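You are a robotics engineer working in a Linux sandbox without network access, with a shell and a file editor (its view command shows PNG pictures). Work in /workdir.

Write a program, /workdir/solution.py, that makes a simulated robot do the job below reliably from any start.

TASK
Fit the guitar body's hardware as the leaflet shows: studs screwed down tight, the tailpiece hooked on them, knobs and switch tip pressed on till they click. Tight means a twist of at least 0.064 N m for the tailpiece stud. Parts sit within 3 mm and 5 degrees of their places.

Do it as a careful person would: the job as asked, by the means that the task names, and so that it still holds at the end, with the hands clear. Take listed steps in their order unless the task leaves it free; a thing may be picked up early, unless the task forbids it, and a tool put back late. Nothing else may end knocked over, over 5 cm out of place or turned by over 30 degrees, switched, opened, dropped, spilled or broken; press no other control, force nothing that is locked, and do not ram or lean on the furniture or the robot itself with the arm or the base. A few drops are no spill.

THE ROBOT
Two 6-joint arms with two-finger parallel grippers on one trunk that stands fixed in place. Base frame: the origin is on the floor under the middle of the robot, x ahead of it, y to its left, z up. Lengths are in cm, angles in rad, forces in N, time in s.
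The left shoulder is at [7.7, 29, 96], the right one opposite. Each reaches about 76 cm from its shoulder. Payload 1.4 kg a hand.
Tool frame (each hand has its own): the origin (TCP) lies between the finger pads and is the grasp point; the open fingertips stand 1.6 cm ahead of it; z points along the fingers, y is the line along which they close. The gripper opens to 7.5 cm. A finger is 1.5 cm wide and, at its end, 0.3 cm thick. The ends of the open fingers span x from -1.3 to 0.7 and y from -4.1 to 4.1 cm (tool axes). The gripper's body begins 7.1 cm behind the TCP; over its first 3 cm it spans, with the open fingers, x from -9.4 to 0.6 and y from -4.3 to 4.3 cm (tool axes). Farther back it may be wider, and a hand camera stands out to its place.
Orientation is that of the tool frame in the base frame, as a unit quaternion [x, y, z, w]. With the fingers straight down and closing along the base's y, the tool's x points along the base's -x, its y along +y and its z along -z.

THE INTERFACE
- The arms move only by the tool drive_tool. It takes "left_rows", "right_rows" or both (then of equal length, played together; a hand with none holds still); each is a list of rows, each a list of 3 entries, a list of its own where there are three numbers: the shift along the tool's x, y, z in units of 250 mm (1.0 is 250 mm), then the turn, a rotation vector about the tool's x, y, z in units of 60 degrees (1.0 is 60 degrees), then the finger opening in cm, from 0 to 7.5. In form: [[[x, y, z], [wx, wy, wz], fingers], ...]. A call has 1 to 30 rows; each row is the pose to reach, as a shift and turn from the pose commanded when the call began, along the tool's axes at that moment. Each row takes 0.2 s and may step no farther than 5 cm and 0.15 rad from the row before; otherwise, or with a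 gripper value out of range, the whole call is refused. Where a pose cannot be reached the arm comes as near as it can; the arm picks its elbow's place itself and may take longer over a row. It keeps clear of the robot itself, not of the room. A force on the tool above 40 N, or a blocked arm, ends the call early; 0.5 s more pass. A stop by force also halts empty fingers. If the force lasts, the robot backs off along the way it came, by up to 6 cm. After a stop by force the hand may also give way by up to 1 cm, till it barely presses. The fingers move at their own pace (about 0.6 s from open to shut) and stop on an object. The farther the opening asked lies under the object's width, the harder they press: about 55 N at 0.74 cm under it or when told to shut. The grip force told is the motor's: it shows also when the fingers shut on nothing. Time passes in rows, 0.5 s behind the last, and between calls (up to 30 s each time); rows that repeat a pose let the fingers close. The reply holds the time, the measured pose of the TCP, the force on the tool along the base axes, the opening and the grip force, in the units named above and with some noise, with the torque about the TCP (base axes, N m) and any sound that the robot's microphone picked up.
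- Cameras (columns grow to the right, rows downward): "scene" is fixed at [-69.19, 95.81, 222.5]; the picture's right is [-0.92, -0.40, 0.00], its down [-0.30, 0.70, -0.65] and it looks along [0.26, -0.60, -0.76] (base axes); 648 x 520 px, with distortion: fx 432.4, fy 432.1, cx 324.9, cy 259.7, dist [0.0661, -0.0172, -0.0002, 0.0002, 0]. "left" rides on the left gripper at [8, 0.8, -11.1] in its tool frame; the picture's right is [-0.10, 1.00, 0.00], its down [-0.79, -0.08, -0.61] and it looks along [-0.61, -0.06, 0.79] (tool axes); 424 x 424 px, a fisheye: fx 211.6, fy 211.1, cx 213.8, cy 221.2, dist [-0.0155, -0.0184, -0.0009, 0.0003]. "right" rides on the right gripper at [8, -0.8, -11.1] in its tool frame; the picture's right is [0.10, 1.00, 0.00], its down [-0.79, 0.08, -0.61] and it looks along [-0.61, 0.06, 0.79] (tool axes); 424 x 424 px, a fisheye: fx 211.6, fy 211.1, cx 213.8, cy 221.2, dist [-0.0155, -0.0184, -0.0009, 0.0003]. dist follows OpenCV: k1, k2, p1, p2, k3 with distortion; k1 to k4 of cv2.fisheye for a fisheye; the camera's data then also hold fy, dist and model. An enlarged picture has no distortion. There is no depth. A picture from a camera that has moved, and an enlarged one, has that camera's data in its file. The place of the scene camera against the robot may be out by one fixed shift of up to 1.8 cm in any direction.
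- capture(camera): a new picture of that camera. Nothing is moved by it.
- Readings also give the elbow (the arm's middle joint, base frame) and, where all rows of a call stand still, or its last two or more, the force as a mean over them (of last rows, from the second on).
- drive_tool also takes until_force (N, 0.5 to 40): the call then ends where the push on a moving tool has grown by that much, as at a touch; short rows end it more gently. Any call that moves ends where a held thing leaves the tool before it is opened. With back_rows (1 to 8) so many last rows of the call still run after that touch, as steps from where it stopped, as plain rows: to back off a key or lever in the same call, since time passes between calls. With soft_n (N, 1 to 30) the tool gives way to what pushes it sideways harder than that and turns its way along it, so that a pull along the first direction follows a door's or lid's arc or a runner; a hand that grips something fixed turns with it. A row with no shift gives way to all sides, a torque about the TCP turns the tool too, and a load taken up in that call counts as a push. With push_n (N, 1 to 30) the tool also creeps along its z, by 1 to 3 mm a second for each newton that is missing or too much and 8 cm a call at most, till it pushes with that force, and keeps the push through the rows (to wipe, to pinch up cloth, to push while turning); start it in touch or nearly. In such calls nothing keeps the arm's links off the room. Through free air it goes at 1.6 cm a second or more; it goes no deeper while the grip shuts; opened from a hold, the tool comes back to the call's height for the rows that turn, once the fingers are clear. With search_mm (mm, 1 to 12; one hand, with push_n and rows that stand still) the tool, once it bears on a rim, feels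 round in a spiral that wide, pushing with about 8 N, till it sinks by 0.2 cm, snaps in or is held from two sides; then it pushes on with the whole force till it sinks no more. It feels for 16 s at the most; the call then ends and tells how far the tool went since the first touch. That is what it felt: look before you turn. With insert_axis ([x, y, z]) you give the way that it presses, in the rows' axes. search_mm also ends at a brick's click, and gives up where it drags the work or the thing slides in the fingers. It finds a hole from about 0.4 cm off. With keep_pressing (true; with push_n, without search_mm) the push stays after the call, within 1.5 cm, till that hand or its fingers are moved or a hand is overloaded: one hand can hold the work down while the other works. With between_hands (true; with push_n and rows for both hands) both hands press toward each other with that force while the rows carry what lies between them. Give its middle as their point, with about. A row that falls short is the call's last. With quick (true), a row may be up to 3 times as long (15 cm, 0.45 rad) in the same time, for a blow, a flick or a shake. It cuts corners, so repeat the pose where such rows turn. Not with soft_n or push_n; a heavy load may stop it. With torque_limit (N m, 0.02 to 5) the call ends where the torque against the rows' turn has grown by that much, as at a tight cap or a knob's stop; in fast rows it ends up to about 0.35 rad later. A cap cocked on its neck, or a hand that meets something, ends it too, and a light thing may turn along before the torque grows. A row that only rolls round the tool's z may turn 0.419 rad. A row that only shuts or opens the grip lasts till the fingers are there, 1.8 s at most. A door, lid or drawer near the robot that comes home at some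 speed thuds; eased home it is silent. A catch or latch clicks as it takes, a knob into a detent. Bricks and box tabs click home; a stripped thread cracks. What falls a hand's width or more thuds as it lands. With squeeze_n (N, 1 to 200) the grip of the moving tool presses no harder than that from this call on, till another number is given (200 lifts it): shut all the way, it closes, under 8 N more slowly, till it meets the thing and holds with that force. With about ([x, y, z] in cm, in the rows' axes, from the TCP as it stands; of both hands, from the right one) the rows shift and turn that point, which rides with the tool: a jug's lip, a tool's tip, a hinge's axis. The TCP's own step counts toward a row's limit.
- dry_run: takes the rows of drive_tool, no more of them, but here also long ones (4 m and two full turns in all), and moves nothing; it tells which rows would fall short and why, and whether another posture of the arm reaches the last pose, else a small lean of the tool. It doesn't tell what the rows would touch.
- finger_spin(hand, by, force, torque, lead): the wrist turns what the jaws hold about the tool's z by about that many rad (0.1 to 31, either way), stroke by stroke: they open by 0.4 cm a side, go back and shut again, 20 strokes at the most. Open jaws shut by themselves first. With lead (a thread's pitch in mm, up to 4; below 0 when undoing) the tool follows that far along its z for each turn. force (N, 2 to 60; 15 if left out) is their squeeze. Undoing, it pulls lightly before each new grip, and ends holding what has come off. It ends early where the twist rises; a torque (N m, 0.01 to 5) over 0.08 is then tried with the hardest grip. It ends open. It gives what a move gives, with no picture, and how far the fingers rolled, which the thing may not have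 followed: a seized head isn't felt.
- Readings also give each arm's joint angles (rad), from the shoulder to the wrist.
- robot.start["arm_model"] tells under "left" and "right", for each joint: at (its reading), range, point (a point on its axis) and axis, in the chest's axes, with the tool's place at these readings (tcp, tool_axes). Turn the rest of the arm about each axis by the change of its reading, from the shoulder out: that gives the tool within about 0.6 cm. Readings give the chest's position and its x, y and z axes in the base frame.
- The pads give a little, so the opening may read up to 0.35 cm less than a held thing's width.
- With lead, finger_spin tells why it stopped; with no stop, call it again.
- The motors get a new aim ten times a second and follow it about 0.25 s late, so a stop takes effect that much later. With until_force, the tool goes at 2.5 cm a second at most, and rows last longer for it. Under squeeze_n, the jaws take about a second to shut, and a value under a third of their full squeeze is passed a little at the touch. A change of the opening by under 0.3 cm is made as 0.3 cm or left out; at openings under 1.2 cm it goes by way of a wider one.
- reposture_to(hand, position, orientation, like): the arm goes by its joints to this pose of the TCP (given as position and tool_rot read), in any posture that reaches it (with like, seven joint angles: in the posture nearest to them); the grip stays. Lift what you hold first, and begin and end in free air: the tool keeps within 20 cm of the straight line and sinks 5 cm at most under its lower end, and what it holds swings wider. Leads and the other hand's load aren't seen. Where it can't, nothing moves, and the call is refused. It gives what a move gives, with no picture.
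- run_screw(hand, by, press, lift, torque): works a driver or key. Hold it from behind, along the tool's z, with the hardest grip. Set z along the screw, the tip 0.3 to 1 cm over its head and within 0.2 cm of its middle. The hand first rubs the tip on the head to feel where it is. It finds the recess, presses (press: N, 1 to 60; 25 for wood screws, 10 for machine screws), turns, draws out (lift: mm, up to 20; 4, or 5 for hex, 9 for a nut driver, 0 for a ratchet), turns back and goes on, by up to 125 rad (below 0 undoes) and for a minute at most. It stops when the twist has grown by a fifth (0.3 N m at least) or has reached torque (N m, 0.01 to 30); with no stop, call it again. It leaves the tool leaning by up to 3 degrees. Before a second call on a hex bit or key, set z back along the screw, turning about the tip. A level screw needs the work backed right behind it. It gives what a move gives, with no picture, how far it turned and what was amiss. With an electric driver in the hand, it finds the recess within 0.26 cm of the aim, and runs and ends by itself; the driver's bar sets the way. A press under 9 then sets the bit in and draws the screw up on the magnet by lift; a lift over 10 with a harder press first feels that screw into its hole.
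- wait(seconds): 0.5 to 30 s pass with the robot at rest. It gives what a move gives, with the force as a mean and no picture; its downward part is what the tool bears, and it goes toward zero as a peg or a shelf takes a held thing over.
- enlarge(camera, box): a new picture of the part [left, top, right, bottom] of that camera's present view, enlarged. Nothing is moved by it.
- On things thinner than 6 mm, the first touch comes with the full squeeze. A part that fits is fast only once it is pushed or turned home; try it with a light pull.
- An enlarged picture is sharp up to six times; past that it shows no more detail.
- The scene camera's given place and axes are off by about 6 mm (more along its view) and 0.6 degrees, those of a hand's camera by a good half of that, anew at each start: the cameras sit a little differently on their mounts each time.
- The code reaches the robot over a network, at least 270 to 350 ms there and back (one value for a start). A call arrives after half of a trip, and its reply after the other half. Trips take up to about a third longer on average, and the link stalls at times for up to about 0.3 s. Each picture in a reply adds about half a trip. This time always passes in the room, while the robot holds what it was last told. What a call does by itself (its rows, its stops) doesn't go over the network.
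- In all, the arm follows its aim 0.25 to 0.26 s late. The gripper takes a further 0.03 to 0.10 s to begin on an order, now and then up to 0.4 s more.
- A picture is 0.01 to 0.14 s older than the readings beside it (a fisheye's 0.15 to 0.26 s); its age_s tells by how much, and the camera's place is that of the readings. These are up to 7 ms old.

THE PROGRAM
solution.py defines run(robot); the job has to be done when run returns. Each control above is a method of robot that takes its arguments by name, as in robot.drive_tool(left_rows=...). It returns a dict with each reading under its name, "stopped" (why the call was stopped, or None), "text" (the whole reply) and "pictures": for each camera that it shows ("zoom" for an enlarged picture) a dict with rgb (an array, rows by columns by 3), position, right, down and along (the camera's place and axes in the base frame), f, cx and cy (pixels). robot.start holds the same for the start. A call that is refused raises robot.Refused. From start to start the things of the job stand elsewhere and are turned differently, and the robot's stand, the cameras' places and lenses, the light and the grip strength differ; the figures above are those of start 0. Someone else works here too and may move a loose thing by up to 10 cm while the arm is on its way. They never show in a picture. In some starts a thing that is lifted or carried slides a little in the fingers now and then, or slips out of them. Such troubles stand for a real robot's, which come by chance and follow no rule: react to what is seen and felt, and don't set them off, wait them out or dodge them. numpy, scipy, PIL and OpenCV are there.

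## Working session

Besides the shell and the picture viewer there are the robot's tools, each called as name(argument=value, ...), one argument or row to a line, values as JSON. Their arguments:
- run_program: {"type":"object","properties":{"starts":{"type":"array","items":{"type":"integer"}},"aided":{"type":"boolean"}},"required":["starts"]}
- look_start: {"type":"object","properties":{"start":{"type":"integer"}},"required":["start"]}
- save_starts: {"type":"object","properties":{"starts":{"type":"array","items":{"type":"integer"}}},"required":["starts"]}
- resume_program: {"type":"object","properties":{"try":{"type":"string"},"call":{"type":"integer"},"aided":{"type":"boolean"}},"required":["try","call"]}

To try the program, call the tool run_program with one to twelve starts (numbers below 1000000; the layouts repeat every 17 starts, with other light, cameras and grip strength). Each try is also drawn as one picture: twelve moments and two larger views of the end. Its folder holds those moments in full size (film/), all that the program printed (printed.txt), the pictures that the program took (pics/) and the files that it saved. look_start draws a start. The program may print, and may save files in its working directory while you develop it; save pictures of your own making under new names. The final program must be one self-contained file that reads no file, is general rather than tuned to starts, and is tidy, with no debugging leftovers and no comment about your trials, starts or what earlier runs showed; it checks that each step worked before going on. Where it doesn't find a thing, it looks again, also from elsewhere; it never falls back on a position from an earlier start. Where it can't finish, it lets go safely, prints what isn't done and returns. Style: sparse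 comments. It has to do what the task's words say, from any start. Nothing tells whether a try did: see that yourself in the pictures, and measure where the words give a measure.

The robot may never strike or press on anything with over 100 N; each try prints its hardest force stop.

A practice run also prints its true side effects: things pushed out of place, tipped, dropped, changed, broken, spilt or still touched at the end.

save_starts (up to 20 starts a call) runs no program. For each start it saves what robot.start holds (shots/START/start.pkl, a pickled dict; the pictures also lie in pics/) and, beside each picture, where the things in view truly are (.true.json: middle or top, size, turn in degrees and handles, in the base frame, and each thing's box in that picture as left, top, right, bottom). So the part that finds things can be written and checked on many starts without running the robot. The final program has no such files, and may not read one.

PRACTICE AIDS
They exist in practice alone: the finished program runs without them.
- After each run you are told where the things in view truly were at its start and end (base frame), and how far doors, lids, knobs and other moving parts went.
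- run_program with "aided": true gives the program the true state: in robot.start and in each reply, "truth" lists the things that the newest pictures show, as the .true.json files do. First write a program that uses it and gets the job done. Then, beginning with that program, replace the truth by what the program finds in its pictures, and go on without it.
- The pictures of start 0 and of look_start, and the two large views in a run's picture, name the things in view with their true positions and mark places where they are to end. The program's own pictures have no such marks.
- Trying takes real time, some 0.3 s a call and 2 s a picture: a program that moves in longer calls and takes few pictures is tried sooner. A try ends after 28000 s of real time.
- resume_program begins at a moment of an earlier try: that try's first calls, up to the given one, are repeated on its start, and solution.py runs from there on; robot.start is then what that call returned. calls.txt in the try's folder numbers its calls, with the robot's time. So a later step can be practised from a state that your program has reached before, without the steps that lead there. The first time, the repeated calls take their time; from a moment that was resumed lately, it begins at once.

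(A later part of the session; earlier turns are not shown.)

```bash
cd /workdir; cat dev/hz.py dev/build.py dev/S.py dev/mt.py; ls dev; cat dev/e15.py 2>/dev/null | head -80
```

```text
# ---- dev harness
import pickle, io, time, os, sys, traceback
np.set_printoptions(precision=3, suppress=True, linewidth=170)
LOG = []
class Tap:
    def __init__(s, robot, n=0):
        s.robot, s.start, s.Refused, s.n = robot, robot.start, robot.Refused, n
        s.truth = {}; s.t = 0
    def __getattr__(s, name):
        def call(**kw):
            r = getattr(s.robot, name)(**kw); s.n += 1; LOG.append((name, kw, r)); s.t = r.get('t', s.t); s.r = r
            if 'truth' in r: s.truth = r['truth']
            extra = [l for l in r['text'].split('\n') if l and not l.startswith(('left_', 'right_', 'chest', 't:', 'left joints', 'right joints'))]
            if extra and name not in ('capture', 'enlarge'): print('   #%d' % s.n, ' | '.join(extra)[:300])
            return r
        return call
class Pk(pickle.Pickler):
    def persistent_id(s, o):
        if isinstance(o, Tap): return 'robot'
        if isinstance(o, type) and globals().get(o.__name__) is o and o.__module__ == Tap.__module__: return 'c' + o.__name__
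        for k, v in SHARED.items():
            if o is v: return 'g' + k
SHARED = {k: v for k, v in globals().items() if isinstance(v, Solid)}
def dump(o, f):
    with open(f, 'wb') as h: Pk(h).dump(o)
def load(f, robot=None):
    class Un(pickle.Unpickler):
        def persistent_load(s, k): return robot if k == 'robot' else globals()[k[1:]]
    return Un(open(f, 'rb')).load()
def checkpoint(b, name):
    dump((b.robot.n, b), name + '.ck'); print('checkpoint', name, 'call', b.robot.n, 't', b.robot.t)
def restore(robot, f):
    tap = Tap(robot); tap.n, b = load('/workdir/runs/' + f + '.ck', tap); b.body = Body(); return b
def draw(shot, items, sc=2, col=(255, 0, 255)):
    im = cv2.resize(shot.rgb[:, :, ::-1].astype(np.uint8), None, fx=sc, fy=sc, interpolation=cv2.INTER_CUBIC)
    m = cv2.resize(shot.seen, None, fx=sc, fy=sc) < .5; im[m] = im[m] * .8 + [40, 0, 0]
    for shape, T in items:
        P = apply(T, shape.edges(apply(inv(T), shot.eye))[:, 0])
        for u in shot.project(P):
            if np.abs(u).max() < 3000: cv2.circle(im, tuple(np.round(((u + .5) * sc - .5) * 16).astype(int)), 10, col, -1, cv2.LINE_AA, 4)
    return im
def mont(ims, cols, out='/workdir/dev/m.png', labels=None):
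    ims = [i.copy() for i in ims]
    for k, i in enumerate(ims): cv2.putText(i, str(labels[k] if labels else k), (3, 14), 0, .45, (0, 255, 255), 1)
    h = max(i.shape[0] for i in ims); w = max(i.shape[1] for i in ims)
    ims = [np.pad(i, ((0, h - i.shape[0]), (0, w - i.shape[1]), (0, 0))) for i in ims]
    while len(ims) % cols: ims.append(np.zeros_like(ims[0]))
    cv2.imwrite(out, np.vstack([np.hstack(ims[i:i + cols]) for i in range(0, len(ims), cols)]))
IMS = []
def show(label, shot, items=(), sc=1): IMS.append((label, draw(shot, items, sc)))
def deg(d): return np.r_[d[:3], np.degrees(d[3:])]
def guarded(f):
    def run(robot):
        try: f(robot)
        except Exception: traceback.print_exc(file=sys.stdout)
        for k in range(0, len(IMS), 20): mont([i[1] for i in IMS[k:k + 20]], 5 if len(IMS) > 12 else 4, 'show%d.png' % (k // 20), [i[0] for i in IMS[k:k + 20]])
        dump((robot.start, LOG), 'log.pkl')
    return run
def truth(b, name):
    return [t for t in b.robot.truth if t['name'].endswith(name) and 'centre' in t]
def boot(robot, arms='LR'):
    b = Bench(Tap(robot)); L, R = b.left, b.right
    b.B = np.array([t['centre'] for t in robot.start['truth'] if t['name'] == 'guitar body'][0]); b.B[2] = 78.4
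    b.B[:2] = np.round((b.B[:2] - [4.5, 3]) / 5) * 5 + [4.5, 3]; b.B[1] += .05
    for A, O in ((R, L), (L, R)):
        s = 1 if A is L else -1
        if A.side[0].upper() not in arms: continue
        O.swing(O.cal.base @ pose([28, -35 * s, 96], DOWN))
        b.find_body(A)
        for k, (p, yaw, tilt) in enumerate((([-4, 2, 9], -40, -12), ([-6, 6 * s, 5], -70, -20), ([-3, 5 * s, 6], 10, -35), ([-9, 4 * s, 5], -20, 10))):
            try: A.swing(pose(p, turn(Z, yaw * s) @ turn(Y, tilt) @ DOWN))
            except Trouble: continue
            ok = b.sight(A, [A.picture()])
            if k == 0: print('fingers', b.find_fingers(A))
            if not ok: print('sight failed')
        A.line(moved(A.tool, np.r_[0, 0, 6, 0, 0, 0]))
    return b
import sys,glob,numpy as np
def text(extra=()):
    s=''.join(open(f).read() for f in sorted(glob.glob('/workdir/src/[a-z]_*.py')))
    if '#OUTLINE#' in s:
        O=np.load('/workdir/dev/outline.npy')
        s=s.replace('#OUTLINE#','\n'.join('    '+' '.join('(%.2f, %.2f),'%tuple(p) for p in O[i:i+6]) for i in range(0,len(O),6)))
    return s+''.join(open(f).read() for f in extra)
if __name__=='__main__':
    open('/workdir/solution.py','w').write(text(sys.argv[1:]))
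import build
exec(compile(build.text(['/workdir/dev/hz.py']),'sol','exec'))
import sys,cv2,numpy as np,glob
# usage: mt.py out cols scale files...
out,cols,sc=sys.argv[1],int(sys.argv[2]),float(sys.argv[3]); fs=sys.argv[4:]
ims=[]
for f in fs:
    im=cv2.imread(f); im=cv2.resize(im,None,fx=sc,fy=sc,interpolation=cv2.INTER_CUBIC if sc>1 else cv2.INTER_AREA)
    cv2.putText(im,f.split('/')[-1][:-4],(3,14),0,0.45,(0,255,255),1); ims.append(im)
h=max(i.shape[0] for i in ims); w=max(i.shape[1] for i in ims)
ims=[np.pad(i,((0,h-i.shape[0]),(0,w-i.shape[1]),(0,0))) for i in ims]
while len(ims)%cols: ims.append(np.zeros_like(ims[0]))
cv2.imwrite(out,np.vstack([np.hstack(ims[i:i+cols]) for i in range(0,len(ims),cols)]))
S.py
a2.py
a3.py
ba.py
ba2.pkl
ba2.py
ba3.pkl
ba3.py
ba4.py
ba4_15.pkl
ba4_2.pkl
ba5.py
build.py
db.py
det.pkl
det.py
e1.py
e10.py
e2.py
e3.py
e4.py
e5.py
e6.py
e7.py
e8.py
e9.py
fing.py
fr.npy
hz.py
ke.py
ke2.py
kin.py
lib0.py
lib1.py
m.png
m2.png
mkol.py
mont.py
mt.py
ol.py
outline.npy
pf.py
plot.py
side.py
t1.py
views.pkl
vis0.py
```

```bash
cd /workdir; cat dev/e10.py; cat tab.py; ls runs runs/015_start1 start0/pics
```

```text
@guarded
def run(robot):
    b=boot(robot); L,R=b.left,b.right; checkpoint(b,'boot'); V=[]
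    def view(A,P,yaw,tilt,span,h=3,back=1.5,tag=''):
        P=np.array(P,float); Rm=turn(Z,yaw)@turn(Y,tilt)@DOWN; T=pose(P+[0,0,h]-turn(Z,yaw)@[back,0,0],Rm)
        try:
            A.line(moved(A.tool,np.r_[0,0,max(0,5-A.tool[2,3]),0,0,0])); A.swing(moved(T,np.r_[0,0,max(1,5-T[2,3]),0,0,0])); A.line(T)
        except Trouble as e: print(tag,e); return
        s=[A.picture()]+[A.picture(P+d,sp) for d,sp in span]; ok=b.sight(A,s[:1]); print(tag,ok,round(b.last[0].support,2),deg(b.last[0].x))
        for x in s[1:]: x.T=A.camera; V.append((tag,x,ok)); show(tag,x)
    tp=np.array([41.5,24.1,77.0])-b.B; br=np.array([41.5,29.5,76.9])-b.B
    e=[(X*4.1,3.2),(-X*4.1,3.2)]
    view(L,tp,60,-35,e+[(0*X,12)],h=2.5,back=3,tag='tp front'); view(L,tp,0,-35,e,h=3,back=7,tag='tp end'); view(L,tp,0,10,e+[(0*X,12)],h=5,back=-3,tag='tp top')
    view(L,br,-60,-35,[(X*3.5,3.2),(-X*3.5,3.2),(0*X,11),(-Y*5.4+X*4.1,3.2)],h=2.5,back=3,tag='br')
    st=np.array([26.8,34.4,74.6])-b.B
    view(L,st,70,15,[(0*X,3)],h=4,back=-2,tag='stud'); view(L,st,-20,-10,[(0*X,3)],h=3,tag='stud')
    view(L,[0,-.4,0],-60,-20,[(0*X,10)],h=3,tag='cav')
    L.swing(pose([-8,35,16],DOWN))
    kn=np.array([41.1,-28.6,74.8])-b.B; ti=np.array([40.4,-22.8,74.4])-b.B; pu=np.array([50.7,-27.2,75.1])-b.B
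    view(R,kn,20,-30,[(0*X,4),(ti-kn,3)],h=4,tag='knob'); view(R,ti,40,10,[(0*X,3),(kn-ti,4)],h=6,back=-2,tag='tip'); view(R,ti,80,-20,[(0*X,3)],h=5,back=4,tag='tip'); view(R,pu,30,-20,[(0*X,10)],h=4,tag='pickup')
    print(truth(b,'tip')); dump((V,b.B),'V.pkl')
import json,glob,pickle
for s in range(17):
    seen={}
    for f in glob.glob(f'shots/{s}/pics/*.true.json'):
        for t in json.load(open(f))['things']:
            seen[(t['name'],tuple(t['centre']))]=t
    d=pickle.load(open(f'shots/{s}/start.pkl','rb'))
    print('==',s,d['left_position'],d['right_position'],d['pictures']['scene']['position'],d['chest position'])
    for k in sorted(seen):
        t=seen[k]
        print('   ',t['name'],t['centre'],t.get('size'),t.get('yaw'),t.get('tilt'),t.get('foot_top_z'),{a:b for a,b in t.items() if a not in('name','centre','size','yaw','tilt','foot_top_z','box')})
runs:
002_start1
003_start1
004_start1
005_start1
006_start2
007_start2
008_start15
008_start2
009_start2
010_start1
010_start2
010_start3
010_start4
011_start1
012_start1
013_start1
014_start1
015_start1

runs/015_start1:
V.pkl
boot.ck
calls.txt
film
film.png
log.pkl
pics
printed.txt
show0.png
show1.png
solution.py

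start0/pics:
000_left.json
000_left.png
000_right.json
000_right.png
000_scene.json
000_scene.png
```

View /workdir/start0/pics/000_scene.png

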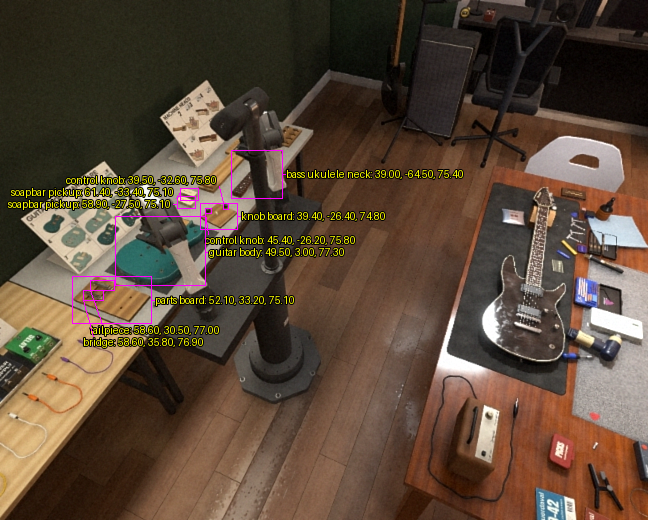

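```bash
cd /workdir; python3 tab.py
```

```text
== 0 [30.59, 12.75, 97.21] [24.78, -47.73, 96.75] [-69.19  95.81 222.5 ] [0.01, 0.0, 96.0]
    bass ukulele neck [39.0, -64.5, 75.4] [44.6, 8.2, 2.8] -90.0 0 [74.0, 76.8] {}
    bridge [58.6, 35.8, 76.9] [1.4, 8.7, 1.2] -89.0 0 [76.3, 77.5] {}
    control knob [39.5, -32.6, 75.8] [2.5, 2.4, 1.6] -110.0 0 [75.0, 76.6] {}
    control knob [45.4, -26.2, 75.8] [2.5, 2.4, 1.6] 41.0 0 [75.0, 76.6] {}
    guitar body [49.5, 3.0, 77.3] [38.0, 30.0, 6.1] -90.0 0 [74.2, 80.3] {}
    knob board [39.4, -26.4, 74.8] [12.5, 12.5, 1.7] -99.0 0 [74.0, 75.7] {}
    parts board [52.1, 33.2, 75.1] [13.0, 27.0, 2.3] -89.0 0 [74.0, 76.3] {}
    soapbar pickup [58.9, -27.5, 75.1] [3.5, 8.6, 2.3] -95.0 0 [74.0, 76.3] {}
    soapbar pickup [61.4, -33.4, 75.1] [3.5, 8.6, 2.3] 89.0 0 [74.0, 76.3] {}
    tailpiece [58.6, 30.5, 77.0] [1.7, 10.2, 1.4] -89.0 0 [76.3, 77.7] {}
    tailpiece stud [34.5, 29.4, 74.6] [1.3, 1.3, 2.2] 113.0 90 [74.0, 75.3] {}
== 1 [26.07, 8.02, 100.66] [34.11, -19.79, 97.01] [-26.29  64.   209.51] [-0.01, -0.01, 95.98]
    bridge [41.5, 29.5, 76.9] [1.4, 8.7, 1.2] -90.0 0 [76.3, 77.5] {}
    control knob [20.1, -29.7, 75.8] [2.5, 2.4, 1.6] -39.0 0 [75.0, 76.6] {}
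    control knob [30.0, -36.2, 75.4] [2.5, 2.4, 1.6] 64.0 40 [73.7, 77.1] {}
    control knob [41.1, -28.6, 74.8] [2.5, 2.4, 1.6] -173.0 0 [74.0, 75.6] {}
    guitar body [34.5, -2.0, 77.3] [38.0, 30.0, 6.1] -90.0 0 [74.2, 80.3] {}
    knob board [23.4, -29.4, 74.8] [12.5, 12.5, 1.7] -89.0 0 [74.0, 75.7] {}
    leaflet [69.3, 4.1, 87.3] [42.0, 19.3, 26.5] -94.0 0 [74.0, 100.5] {}
    parts board [35.0, 27.0, 75.1] [13.0, 27.0, 2.3] -90.0 0 [74.0, 76.3] {}
    soapbar pickup [50.7, -27.2, 75.1] [3.5, 8.6, 2.3] 137.0 0 [74.0, 76.3] {}
    soapbar pickup [63.1, -24.6, 75.1] [3.5, 8.6, 2.3] 21.0 0 [74.0, 76.3] {}
    switch tip [40.4, -22.8, 74.4] [1.0, 1.0, 1.8] 96.0 85 [73.8, 75.1] {}
    tailpiece [41.5, 24.1, 77.0] [1.7, 10.2, 1.4] -90.0 0 [76.3, 77.7] {}
    tailpiece stud [26.8, 34.4, 74.6] [1.3, 1.3, 2.2] -17.0 90 [74.0, 75.3] {}
    tailpiece stud [54.8, 18.3, 74.6] [1.3, 1.3, 2.2] 78.0 90 [74.0, 75.3] {}
== 2 [27.33, 0.18, 97.31] [30.11, -25.33, 96.95] [-107.67 -230.43  210.12] [0.0, 0.02, 95.99]
    bridge [46.5, 29.5, 76.9] [1.4, 8.7, 1.2] -90.0 0 [76.3, 77.5] {}
    control knob [21.5, -28.2, 74.8] [2.5, 2.4, 1.6] 9.0 0 [74.0, 75.6] {}
    control knob [21.6, -37.1, 74.8] [2.5, 2.4, 1.6] -108.0 0 [74.0, 75.6] {}
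    control knob [37.3, -45.7, 74.8] [2.5, 2.4, 1.6] 35.0 0 [74.0, 75.6] {}
    guitar body [39.5, -2.0, 77.3] [38.0, 30.0, 6.1] -90.0 0 [74.2, 80.3] {}
    knob board [31.5, -31.5, 74.8] [12.5, 12.5, 1.7] -90.0 0 [74.0, 75.7] {}
    parts board [40.0, 27.0, 75.1] [13.0, 27.0, 2.3] -90.0 0 [74.0, 76.3] {}
    soapbar pickup [44.7, -28.7, 75.1] [3.5, 8.6, 2.3] -94.0 0 [74.0, 76.3] {}
    soapbar pickup [48.0, -35.2, 75.1] [3.5, 8.6, 2.3] -94.0 0 [74.0, 76.3] {}
    tailpiece [46.5, 24.1, 77.0] [1.7, 10.2, 1.4] -90.0 0 [76.3, 77.7] {}
    tailpiece stud [22.8, 22.2, 74.6] [1.3, 1.3, 2.2] 99.0 90 [74.0, 75.3] {}
== 3 [32.22, 9.11, 97.04] [33.58, -20.66, 96.98] [ -21.17 -156.43  185.71] [-0.01, 0.01, 96.01]
    bridge [38.1, 33.9, 76.9] [1.4, 8.7, 1.2] -87.0 0 [76.3, 77.5] {}
    control knob [49.6, -36.4, 74.8] [2.5, 2.4, 1.6] -123.0 0 [74.0, 75.6] {}
    control knob [50.2, -29.5, 74.8] [2.5, 2.4, 1.6] 76.0 0 [74.0, 75.6] {}
    control knob [51.7, -19.1, 74.8] [2.5, 2.4, 1.6] 104.0 0 [74.0, 75.6] {}
    guitar body [34.5, 3.0, 77.3] [38.0, 30.0, 6.1] -90.0 0 [74.2, 80.3] {}
    knob board [26.5, -26.5, 74.8] [12.5, 12.5, 1.7] -90.0 0 [74.0, 75.7] {}
    leaflet [68.5, -7.3, 87.3] [42.0, 19.3, 26.5] -82.0 0 [74.0, 100.5] {}
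    parts board [31.7, 31.0, 75.1] [13.0, 27.0, 2.3] -87.0 0 [74.0, 76.3] {}
    soapbar pickup [38.5, -21.5, 75.1] [3.5, 8.6, 2.3] -47.0 0 [74.0, 76.3] {}
    soapbar pickup [40.2, -29.3, 75.1] [3.5, 8.6, 2.3] 94.0 0 [74.0, 76.3] {}
    switch tip [36.6, -34.2, 74.4] [1.0, 1.0, 1.8] -30.0 85 [73.8, 75.1] {}
    tailpiece [38.4, 28.6, 77.0] [1.7, 10.2, 1.4] -87.0 0 [76.3, 77.7] {}
    tailpiece stud [49.9, 28.5, 74.6] [1.3, 1.3, 2.2] -12.0 90 [74.0, 75.3] {}
    tailpiece stud [52.4, 16.3, 74.6] [1.3, 1.3, 2.2] -98.0 90 [74.0, 75.3] {}
== 4 [33.17, 21.7, 96.98] [28.15, -43.8, 99.7] [-130.73   96.44  205.28] [-0.01, 0.0, 95.99]
    bass ukulele neck [29.0, -54.5, 75.4] [44.6, 8.2, 2.8] -90.0 0 [74.0, 76.8] {}
    bridge [43.6, 46.1, 76.9] [1.4, 8.7, 1.2] -89.0 0 [76.3, 77.5] {}
    control knob [28.0, -20.7, 75.8] [2.5, 2.4, 1.6] 164.0 0 [75.0, 76.6] {}
    control knob [40.8, -12.9, 74.8] [2.5, 2.4, 1.6] 20.0 0 [74.0, 75.6] {}
    control knob [53.3, -26.1, 74.8] [2.5, 2.4, 1.6] 36.0 0 [74.0, 75.6] {}
    guitar body [39.5, 13.0, 77.3] [38.0, 30.0, 6.1] -90.0 0 [74.2, 80.3] {}
    knob board [29.1, -18.6, 74.8] [12.5, 12.5, 1.7] -104.0 0 [74.0, 75.7] {}
    leaflet [69.8, 5.6, 87.3] [42.0, 19.3, 26.5] -91.0 0 [74.0, 100.5] {}
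    parts board [37.1, 43.5, 75.1] [13.0, 27.0, 2.3] -89.0 0 [74.0, 76.3] {}
    soapbar pickup [43.8, -23.6, 75.1] [3.5, 8.6, 2.3] -70.0 0 [74.0, 76.3] {}
    soapbar pickup [49.0, -12.2, 75.1] [3.5, 8.6, 2.3] -64.0 0 [74.0, 76.3] {}
    switch tip [29.9, -8.9, 74.4] [1.0, 1.0, 1.8] -101.0 85 [73.8, 75.1] {}
    tailpiece [43.6, 40.7, 77.0] [1.7, 10.2, 1.4] -89.0 0 [76.3, 77.7] {}
== 5 [26.15, 46.3, 101.52] [31.25, -10.95, 97.08] [-108.09   79.12  229.22] [0.0, -0.01, 96.0]
    bridge [47.2, 38.3, 76.9] [1.4, 8.7, 1.2] -90.0 0 [76.3, 77.5] {}
    control knob [26.8, -28.6, 75.3] [2.5, 2.4, 1.6] -173.0 33 [74.0, 76.7] {}
    control knob [35.1, -33.8, 74.8] [2.5, 2.4, 1.6] 88.0 0 [74.0, 75.6] {}
    control knob [43.1, -15.2, 74.8] [2.5, 2.4, 1.6] 59.0 0 [74.0, 75.6] {}
    guitar body [39.5, 8.0, 77.3] [38.0, 30.0, 6.1] -90.0 0 [74.2, 80.3] {}
    knob board [30.4, -20.9, 74.8] [12.5, 12.5, 1.7] -84.0 0 [74.0, 75.7] {}
    orange patch plug [38.6, 73.5, 74.7] [1.3, 1.3, 7.3] -90.0 90 [74.0, 75.3] {}
    parts board [40.7, 35.8, 75.1] [13.0, 27.0, 2.3] -90.0 0 [74.0, 76.3] {}
    purple power lead [28.7, 62.5, 74.3] None None None None {'corners': [[36.5, 58.5, 74.6], [36.5, 66.5, 74.6], [23.6, 65.0, 74.2], [24.5, 58.4, 74.2]], 'top_z': 74.6}
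    purple power plug [38.5, 58.5, 74.6] [1.1, 1.1, 4.5] -90.0 90 [74.0, 75.1] {}
    purple power plug [38.5, 66.5, 74.6] [1.1, 1.1, 4.5] -90.0 90 [74.0, 75.1] {}
    soapbar pickup [47.6, -25.2, 75.1] [3.5, 8.6, 2.3] 29.0 0 [74.0, 76.3] {}
    soapbar pickup [57.4, -28.3, 75.1] [3.5, 8.6, 2.3] -42.0 0 [74.0, 76.3] {}
    switch tip [28.0, -33.8, 74.4] [1.0, 1.0, 1.8] -87.0 85 [73.8, 75.1] {}
    tailpiece [47.2, 33.0, 77.0] [1.7, 10.2, 1.4] -90.0 0 [76.3, 77.7] {}
    tailpiece stud [29.4, 45.5, 74.6] [1.3, 1.3, 2.2] 0.0 90 [74.0, 75.3] {}
== 6 [24.89, 47.57, 96.69] [27.21, -44.7, 96.74] [ -4.09  82.78 201.92] [0.0, 0.0, 95.99]
    bass ukulele neck [34.0, -54.5, 75.4] [44.6, 8.2, 2.8] -90.0 0 [74.0, 76.8] {}
    bridge [53.8, 44.7, 76.9] [1.4, 8.7, 1.2] -90.0 0 [76.3, 77.5] {}
    control knob [26.3, -13.3, 74.8] [2.5, 2.4, 1.6] -99.0 0 [74.0, 75.6] {}
    control knob [30.8, -27.6, 74.8] [2.5, 2.4, 1.6] -28.0 0 [74.0, 75.6] {}
    control knob [57.1, -20.9, 74.8] [2.5, 2.4, 1.6] -115.0 0 [74.0, 75.6] {}
    guitar body [44.5, 13.0, 77.3] [38.0, 30.0, 6.1] -90.0 0 [74.2, 80.3] {}
    knob board [36.5, -16.5, 74.8] [12.5, 12.5, 1.7] -90.0 0 [74.0, 75.7] {}
    orange patch plug [43.6, 78.5, 74.7] [1.3, 1.3, 7.3] -90.0 90 [74.0, 75.3] {}
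    parts board [47.3, 42.2, 75.1] [13.0, 27.0, 2.3] -90.0 0 [74.0, 76.3] {}
    purple power lead [33.7, 67.5, 74.3] None None None None {'corners': [[41.5, 63.5, 74.6], [41.5, 71.5, 74.6], [28.6, 70.0, 74.2], [29.5, 63.4, 74.2]], 'top_z': 74.6}
    purple power plug [43.5, 63.5, 74.6] [1.1, 1.1, 4.5] -90.0 90 [74.0, 75.1] {}
    purple power plug [43.5, 71.5, 74.6] [1.1, 1.1, 4.5] -90.0 90 [74.0, 75.1] {}
    soapbar pickup [48.7, -13.1, 75.1] [3.5, 8.6, 2.3] 44.0 0 [74.0, 76.3] {}
    soapbar pickup [60.6, -10.7, 75.1] [3.5, 8.6, 2.3] -96.0 0 [74.0, 76.3] {}
    tailpiece [53.8, 39.4, 77.0] [1.7, 10.2, 1.4] -90.0 0 [76.3, 77.7] {}
    tailpiece stud [28.8, 44.7, 74.6] [1.3, 1.3, 2.2] 27.0 90 [74.0, 75.3] {}
== 7 [26.41, 7.55, 96.94] [24.64, -47.5, 99.96] [-38.27  58.8  218.61] [-0.01, -0.02, 95.99]
    bass ukulele neck [39.0, -64.5, 75.4] [44.6, 8.2, 2.8] -90.0 0 [74.0, 76.8] {}
    bridge [56.5, 34.5, 76.9] [1.4, 8.7, 1.2] -90.0 0 [76.3, 77.5] {}
    control knob [32.6, -26.5, 75.8] [2.5, 2.4, 1.6] -108.0 0 [75.0, 76.6] {}
    control knob [42.1, -36.8, 75.8] [2.5, 2.4, 1.6] 175.0 0 [75.0, 76.6] {}
    control knob [57.6, -35.4, 74.8] [2.5, 2.4, 1.6] 18.0 0 [74.0, 75.6] {}
    guitar body [49.5, 3.0, 77.3] [38.0, 30.0, 6.1] -90.0 0 [74.2, 80.3] {}
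    knob board [37.4, -30.2, 74.8] [12.5, 12.5, 1.7] -99.0 0 [74.0, 75.7] {}
    parts board [50.0, 32.0, 75.1] [13.0, 27.0, 2.3] -90.0 0 [74.0, 76.3] {}
    soapbar pickup [53.7, -20.2, 75.1] [3.5, 8.6, 2.3] -81.0 0 [74.0, 76.3] {}
    soapbar pickup [64.0, -25.7, 75.1] [3.5, 8.6, 2.3] -36.0 0 [74.0, 76.3] {}
    tailpiece [56.5, 29.1, 77.0] [1.7, 10.2, 1.4] -90.0 0 [76.3, 77.7] {}
    tailpiece stud [31.5, 35.6, 74.6] [1.3, 1.3, 2.2] -41.0 90 [74.0, 75.3] {}
    tailpiece stud [32.5, 26.4, 74.6] [1.3, 1.3, 2.2] 38.0 90 [74.0, 75.3] {}
== 8 [27.26, 1.79, 97.27] [26.33, -29.41, 96.91] [ -96.61 -228.52  216.63] [0.01, 0.01, 96.01]
    bridge [45.1, 23.3, 76.9] [1.4, 8.7, 1.2] -90.0 0 [76.3, 77.5] {}
    control knob [25.6, -47.7, 74.8] [2.5, 2.4, 1.6] 162.0 0 [74.0, 75.6] {}
    control knob [30.1, -41.8, 75.8] [2.5, 2.4, 1.6] 125.0 0 [75.0, 76.6] {}
    control knob [36.5, -39.8, 74.8] [2.5, 2.4, 1.6] -110.0 0 [74.0, 75.6] {}
    guitar body [34.5, -7.0, 77.3] [38.0, 30.0, 6.1] -90.0 0 [74.2, 80.3] {}
    knob board [23.7, -37.6, 74.8] [12.5, 12.5, 1.7] -83.0 0 [74.0, 75.7] {}
    leaflet [67.8, -11.2, 87.3] [42.0, 19.3, 26.5] -97.0 0 [74.0, 100.5] {}
    parts board [38.6, 20.8, 75.1] [13.0, 27.0, 2.3] -90.0 0 [74.0, 76.3] {}
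    soapbar pickup [46.0, -30.0, 75.1] [3.5, 8.6, 2.3] -84.0 0 [74.0, 76.3] {}
    soapbar pickup [50.0, -41.5, 75.1] [3.5, 8.6, 2.3] -29.0 0 [74.0, 76.3] {}
    switch tip [22.9, -45.0, 74.4] [1.0, 1.0, 1.8] 82.0 85 [73.8, 75.1] {}
    tailpiece [45.1, 18.0, 77.0] [1.7, 10.2, 1.4] -90.0 0 [76.3, 77.7] {}
    tailpiece stud [21.1, 20.1, 74.6] [1.3, 1.3, 2.2] 104.0 90 [74.0, 75.3] {}
    tailpiece stud [46.4, 30.1, 74.6] [1.3, 1.3, 2.2] 26.0 90 [74.0, 75.3] {}
== 9 [30.72, 12.45, 100.05] [27.25, -44.65, 96.83] [-63.67 115.17 209.39] [0.01, -0.0, 96.01]
    bass ukulele neck [39.0, -59.5, 75.4] [44.6, 8.2, 2.8] -90.0 0 [74.0, 76.8] {}
    bridge [56.5, 39.5, 76.9] [1.4, 8.7, 1.2] -90.0 0 [76.3, 77.5] {}
    control knob [39.0, -20.3, 75.8] [2.5, 2.4, 1.6] 28.0 0 [75.0, 76.6] {}
    control knob [42.9, -18.4, 75.8] [2.5, 2.4, 1.6] 89.0 0 [75.0, 76.6] {}
    guitar body [49.5, 8.0, 77.3] [38.0, 30.0, 6.1] -90.0 0 [74.2, 80.3] {}
    knob board [38.8, -21.4, 74.8] [12.5, 12.5, 1.7] -62.0 0 [74.0, 75.7] {}
    parts board [50.0, 37.0, 75.1] [13.0, 27.0, 2.3] -90.0 0 [74.0, 76.3] {}
    soapbar pickup [53.7, -19.6, 75.1] [3.5, 8.6, 2.3] 35.0 0 [74.0, 76.3] {}
    soapbar pickup [73.7, -18.2, 75.1] [3.5, 8.6, 2.3] 108.0 0 [74.0, 76.3] {}
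    tailpiece [56.5, 34.1, 77.0] [1.7, 10.2, 1.4] -90.0 0 [76.3, 77.7] {}
    tailpiece stud [31.6, 34.1, 74.6] [1.3, 1.3, 2.2] -104.0 90 [74.0, 75.3] {}
== 10 [33.81, 20.21, 97.0] [28.37, -42.34, 96.47] [-27.18  73.26 212.87] [-0.0, 0.0, 96.0]
    bass ukulele neck [29.0, -54.5, 75.4] [44.6, 8.2, 2.8] -90.0 0 [74.0, 76.8] {}
    bridge [46.3, 42.9, 76.9] [1.4, 8.7, 1.2] -90.0 0 [76.3, 77.5] {}
    control knob [36.0, -17.3, 75.8] [2.5, 2.4, 1.6] -18.0 0 [75.0, 76.6] {}
    control knob [52.1, -19.8, 74.8] [2.5, 2.4, 1.6] 102.0 0 [74.0, 75.6] {}
    control knob [58.3, -18.0, 74.8] [2.5, 2.4, 1.6] 60.0 0 [74.0, 75.6] {}
    guitar body [39.5, 13.0, 77.3] [38.0, 30.0, 6.1] -90.0 0 [74.2, 80.3] {}
    knob board [37.2, -16.0, 74.8] [12.5, 12.5, 1.7] -86.0 0 [74.0, 75.7] {}
    leaflet [72.8, 7.4, 87.3] [42.0, 19.3, 26.5] -90.0 0 [74.0, 100.5] {}
    parts board [39.8, 40.5, 75.1] [13.0, 27.0, 2.3] -90.0 0 [74.0, 76.3] {}
    soapbar pickup [31.1, -27.6, 75.1] [3.5, 8.6, 2.3] -101.0 0 [74.0, 76.3] {}
    soapbar pickup [50.1, -12.0, 75.1] [3.5, 8.6, 2.3] -92.0 0 [74.0, 76.3] {}
    switch tip [23.1, -18.2, 74.4] [1.0, 1.0, 1.8] 131.0 85 [73.8, 75.1] {}
    tailpiece [46.3, 37.6, 77.0] [1.7, 10.2, 1.4] -90.0 0 [76.3, 77.7] {}
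    tailpiece stud [22.7, 40.0, 74.6] [1.3, 1.3, 2.2] 81.0 90 [74.0, 75.3] {}
    tailpiece stud [59.2, 37.4, 74.6] [1.3, 1.3, 2.2] -149.0 90 [74.0, 75.3] {}
== 11 [24.83, 11.05, 102.65] [27.29, -44.51, 96.79] [ -0.99 144.31 162.14] [-0.0, 0.01, 96.01]
    bass ukulele neck [24.0, -59.5, 75.4] [44.6, 8.2, 2.8] -90.0 0 [74.0, 76.8] {}
    bridge [41.5, 39.5, 76.9] [1.4, 8.7, 1.2] -90.0 0 [76.3, 77.5] {}
    control knob [24.4, -14.3, 75.8] [2.5, 2.4, 1.6] -116.0 0 [75.0, 76.6] {}
    control knob [45.1, -27.1, 74.8] [2.5, 2.4, 1.6] -1.0 0 [74.0, 75.6] {}
    control knob [49.8, -16.0, 74.8] [2.5, 2.4, 1.6] -32.0 0 [74.0, 75.6] {}
    guitar body [34.5, 8.0, 77.3] [38.0, 30.0, 6.1] -90.0 0 [74.2, 80.3] {}
    knob board [26.4, -19.2, 74.8] [12.5, 12.5, 1.7] -91.0 0 [74.0, 75.7] {}
    parts board [35.0, 37.0, 75.1] [13.0, 27.0, 2.3] -90.0 0 [74.0, 76.3] {}
    soapbar pickup [37.7, -24.2, 75.1] [3.5, 8.6, 2.3] -178.0 0 [74.0, 76.3] {}
    soapbar pickup [55.5, -17.7, 75.1] [3.5, 8.6, 2.3] 6.0 0 [74.0, 76.3] {}
    switch tip [24.5, -28.7, 74.4] [1.0, 1.0, 1.8] -142.0 85 [73.8, 75.1] {}
    tailpiece [41.5, 34.1, 77.0] [1.7, 10.2, 1.4] -90.0 0 [76.3, 77.7] {}
    tailpiece stud [17.8, 31.2, 74.6] [1.3, 1.3, 2.2] 106.0 90 [74.0, 75.3] {}
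    tailpiece stud [50.7, 34.8, 74.6] [1.3, 1.3, 2.2] 44.0 90 [74.0, 75.3] {}
== 12 [27.24, 44.76, 101.29] [35.42, -22.9, 97.17] [-156.03   94.53  227.19] [0.01, 0.01, 96.0]
    bridge [56.5, 34.5, 76.9] [1.4, 8.7, 1.2] -90.0 0 [76.3, 77.5] {}
    control knob [31.9, -25.4, 75.2] [2.5, 2.4, 1.6] 104.0 91 [73.5, 76.9] {}
    control knob [38.5, -34.3, 74.8] [2.5, 2.4, 1.6] -47.0 0 [74.0, 75.6] {}
    control knob [52.1, -23.8, 74.8] [2.5, 2.4, 1.6] 74.0 0 [74.0, 75.6] {}
    guitar body [49.5, 3.0, 77.3] [38.0, 30.0, 6.1] -90.0 0 [74.2, 80.3] {}
    knob board [39.5, -24.6, 74.8] [12.5, 12.5, 1.7] -86.0 0 [74.0, 75.7] {}
    orange patch plug [48.6, 68.5, 74.7] [1.3, 1.3, 7.3] -90.0 90 [74.0, 75.3] {}
    parts board [50.0, 32.0, 75.1] [13.0, 27.0, 2.3] -90.0 0 [74.0, 76.3] {}
    purple power lead [38.7, 57.5, 74.3] None None None None {'corners': [[46.5, 53.5, 74.6], [46.5, 61.5, 74.6], [33.6, 60.0, 74.2], [34.5, 53.4, 74.2]], 'top_z': 74.6}
    purple power plug [48.5, 53.5, 74.6] [1.1, 1.1, 4.5] -90.0 90 [74.0, 75.1] {}
    purple power plug [48.5, 61.5, 74.6] [1.1, 1.1, 4.5] -90.0 90 [74.0, 75.1] {}
    soapbar pickup [54.8, -30.1, 75.1] [3.5, 8.6, 2.3] -91.0 0 [74.0, 76.3] {}
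    soapbar pickup [65.5, -25.5, 75.1] [3.5, 8.6, 2.3] 90.0 0 [74.0, 76.3] {}
    tailpiece [56.5, 29.1, 77.0] [1.7, 10.2, 1.4] -90.0 0 [76.3, 77.7] {}
    tailpiece stud [33.4, 30.3, 74.6] [1.3, 1.3, 2.2] -94.0 90 [74.0, 75.3] {}
    tailpiece stud [49.4, 40.6, 74.6] [1.3, 1.3, 2.2] -159.0 90 [74.0, 75.3] {}
== 13 [32.65, 22.61, 99.23] [26.66, -5.5, 97.02] [-68.57  98.   184.67] [0.01, -0.01, 96.01]
    bridge [40.5, 43.5, 76.9] [1.4, 8.7, 1.2] -88.0 0 [76.3, 77.5] {}
    control knob [18.9, -18.8, 74.8] [2.5, 2.4, 1.6] 164.0 180 [74.0, 75.6] {}
    control knob [35.7, -23.7, 75.8] [2.5, 2.4, 1.6] 49.0 0 [75.0, 76.6] {}
    control knob [52.2, -25.3, 74.8] [2.5, 2.4, 1.6] -4.0 0 [74.0, 75.6] {}
    guitar body [34.5, 13.0, 77.3] [38.0, 30.0, 6.1] -90.0 0 [74.2, 80.3] {}
    knob board [29.5, -18.4, 74.8] [12.5, 12.5, 1.7] -82.0 0 [74.0, 75.7] {}
    leaflet [66.7, 20.4, 87.3] [42.0, 19.3, 26.5] -89.0 0 [74.0, 100.5] {}
    parts board [34.1, 40.8, 75.1] [13.0, 27.0, 2.3] -88.0 0 [74.0, 76.3] {}
    soapbar pickup [47.6, -14.6, 75.1] [3.5, 8.6, 2.3] 106.0 0 [74.0, 76.3] {}
    soapbar pickup [52.6, 2.6, 75.1] [3.5, 8.6, 2.3] 179.0 0 [74.0, 76.3] {}
    switch tip [24.4, -26.7, 74.4] [1.0, 1.0, 1.8] -166.0 85 [73.8, 75.1] {}
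    tailpiece [40.7, 38.2, 77.0] [1.7, 10.2, 1.4] -88.0 0 [76.3, 77.7] {}
    tailpiece stud [21.3, 50.4, 74.6] [1.3, 1.3, 2.2] -8.0 90 [74.0, 75.3] {}
    tailpiece stud [52.6, 33.0, 74.6] [1.3, 1.3, 2.2] 51.0 90 [74.0, 75.3] {}
== 14 [27.0, 4.32, 97.15] [22.75, -50.22, 96.83] [-102.37  135.04  224.59] [0.01, -0.0, 95.99]
    bass ukulele neck [34.0, -69.5, 75.4] [44.6, 8.2, 2.8] -90.0 0 [74.0, 76.8] {}
    bridge [51.5, 29.5, 76.9] [1.4, 8.7, 1.2] -90.0 0 [76.3, 77.5] {}
    control knob [32.5, -42.4, 74.8] [2.5, 2.4, 1.6] 25.0 0 [74.0, 75.6] {}
    control knob [35.2, -31.2, 75.8] [2.5, 2.4, 1.6] -93.0 0 [75.0, 76.6] {}
    guitar body [44.5, -2.0, 77.3] [38.0, 30.0, 6.1] -90.0 0 [74.2, 80.3] {}
    knob board [38.2, -30.1, 74.8] [12.5, 12.5, 1.7] -79.0 0 [74.0, 75.7] {}
    parts board [45.0, 27.0, 75.1] [13.0, 27.0, 2.3] -90.0 0 [74.0, 76.3] {}
    soapbar pickup [52.7, -31.8, 75.1] [3.5, 8.6, 2.3] -56.0 0 [74.0, 76.3] {}
    soapbar pickup [54.0, -40.8, 75.1] [3.5, 8.6, 2.3] 111.0 0 [74.0, 76.3] {}
    switch tip [28.0, -33.4, 74.4] [1.0, 1.0, 1.8] -116.0 85 [73.8, 75.1] {}
    tailpiece [51.5, 24.1, 77.0] [1.7, 10.2, 1.4] -90.0 0 [76.3, 77.7] {}
    tailpiece stud [26.4, 32.0, 74.6] [1.3, 1.3, 2.2] 119.0 90 [74.0, 75.3] {}
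    tailpiece stud [43.5, 19.5, 74.6] [1.3, 1.3, 2.2] 142.0 90 [74.0, 75.3] {}
== 15 [29.4, 16.08, 97.0] [29.01, -42.3, 99.86] [-203.7   138.04  231.72] [0.0, 0.01, 96.0]
    bass ukulele neck [34.0, -54.5, 75.4] [44.6, 8.2, 2.8] -90.0 0 [74.0, 76.8] {}
    bridge [51.5, 44.5, 76.9] [1.4, 8.7, 1.2] -90.0 0 [76.3, 77.5] {}
    control knob [41.4, -11.0, 75.8] [2.5, 2.4, 1.6] -73.0 0 [75.0, 76.6] {}
    control knob [43.2, -27.3, 74.8] [2.5, 2.4, 1.6] 136.0 0 [74.0, 75.6] {}
    control knob [45.9, -21.0, 74.8] [2.5, 2.4, 1.6] -176.0 0 [74.0, 75.6] {}
    guitar body [44.5, 13.0, 77.3] [38.0, 30.0, 6.1] -90.0 0 [74.2, 80.3] {}
    knob board [36.5, -16.5, 74.8] [12.5, 12.5, 1.7] -90.0 0 [74.0, 75.7] {}
    parts board [45.0, 42.0, 75.1] [13.0, 27.0, 2.3] -90.0 0 [74.0, 76.3] {}
    soapbar pickup [53.7, -12.1, 75.1] [3.5, 8.6, 2.3] -55.0 0 [74.0, 76.3] {}
    soapbar pickup [66.0, -13.4, 75.1] [3.5, 8.6, 2.3] -34.0 0 [74.0, 76.3] {}
    tailpiece [51.5, 39.1, 77.0] [1.7, 10.2, 1.4] -90.0 0 [76.3, 77.7] {}
    tailpiece stud [27.0, 39.9, 74.6] [1.3, 1.3, 2.2] -24.0 90 [74.0, 75.3] {}
    tailpiece stud [40.9, 34.3, 74.6] [1.3, 1.3, 2.2] 144.0 90 [74.0, 75.3] {}
== 16 [30.43, 13.7, 97.03] [25.47, -47.08, 96.76] [-123.87  150.51  201.52] [0.0, 0.01, 95.99]
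    bass ukulele neck [29.0, -64.5, 75.4] [44.6, 8.2, 2.8] -90.0 0 [74.0, 76.8] {}
    bridge [45.6, 33.4, 76.9] [1.4, 8.7, 1.2] -89.0 0 [76.3, 77.5] {}
    control knob [31.5, -23.7, 75.4] [2.5, 2.4, 1.6] -41.0 34 [73.9, 76.9] {}
    control knob [40.9, -35.2, 74.8] [2.5, 2.4, 1.6] 59.0 0 [74.0, 75.6] {}
    control knob [58.9, -23.8, 74.8] [2.5, 2.4, 1.6] -48.0 0 [74.0, 75.6] {}
    guitar body [39.5, 3.0, 77.3] [38.0, 30.0, 6.1] -90.0 0 [74.2, 80.3] {}
    knob board [29.1, -30.6, 74.8] [12.5, 12.5, 1.7] -119.0 0 [74.0, 75.7] {}
    leaflet [67.6, 16.6, 87.3] [42.0, 19.3, 26.5] -92.0 0 [74.0, 100.5] {}
    parts board [39.2, 30.7, 75.1] [13.0, 27.0, 2.3] -89.0 0 [74.0, 76.3] {}
    soapbar pickup [48.3, -24.8, 75.1] [3.5, 8.6, 2.3] -83.0 0 [74.0, 76.3] {}
    soapbar pickup [50.6, -33.4, 75.1] [3.5, 8.6, 2.3] 39.0 0 [74.0, 76.3] {}
    switch tip [42.8, -22.9, 74.4] [1.0, 1.0, 1.8] 102.0 85 [73.8, 75.1] {}
    tailpiece [45.8, 28.0, 77.0] [1.7, 10.2, 1.4] -89.0 0 [76.3, 77.7] {}
    tailpiece stud [21.0, 18.5, 74.6] [1.3, 1.3, 2.2] 176.0 90 [74.0, 75.3] {}
    tailpiece stud [46.1, 40.5, 74.6] [1.3, 1.3, 2.2] 38.0 90 [74.0, 75.3] {}
```

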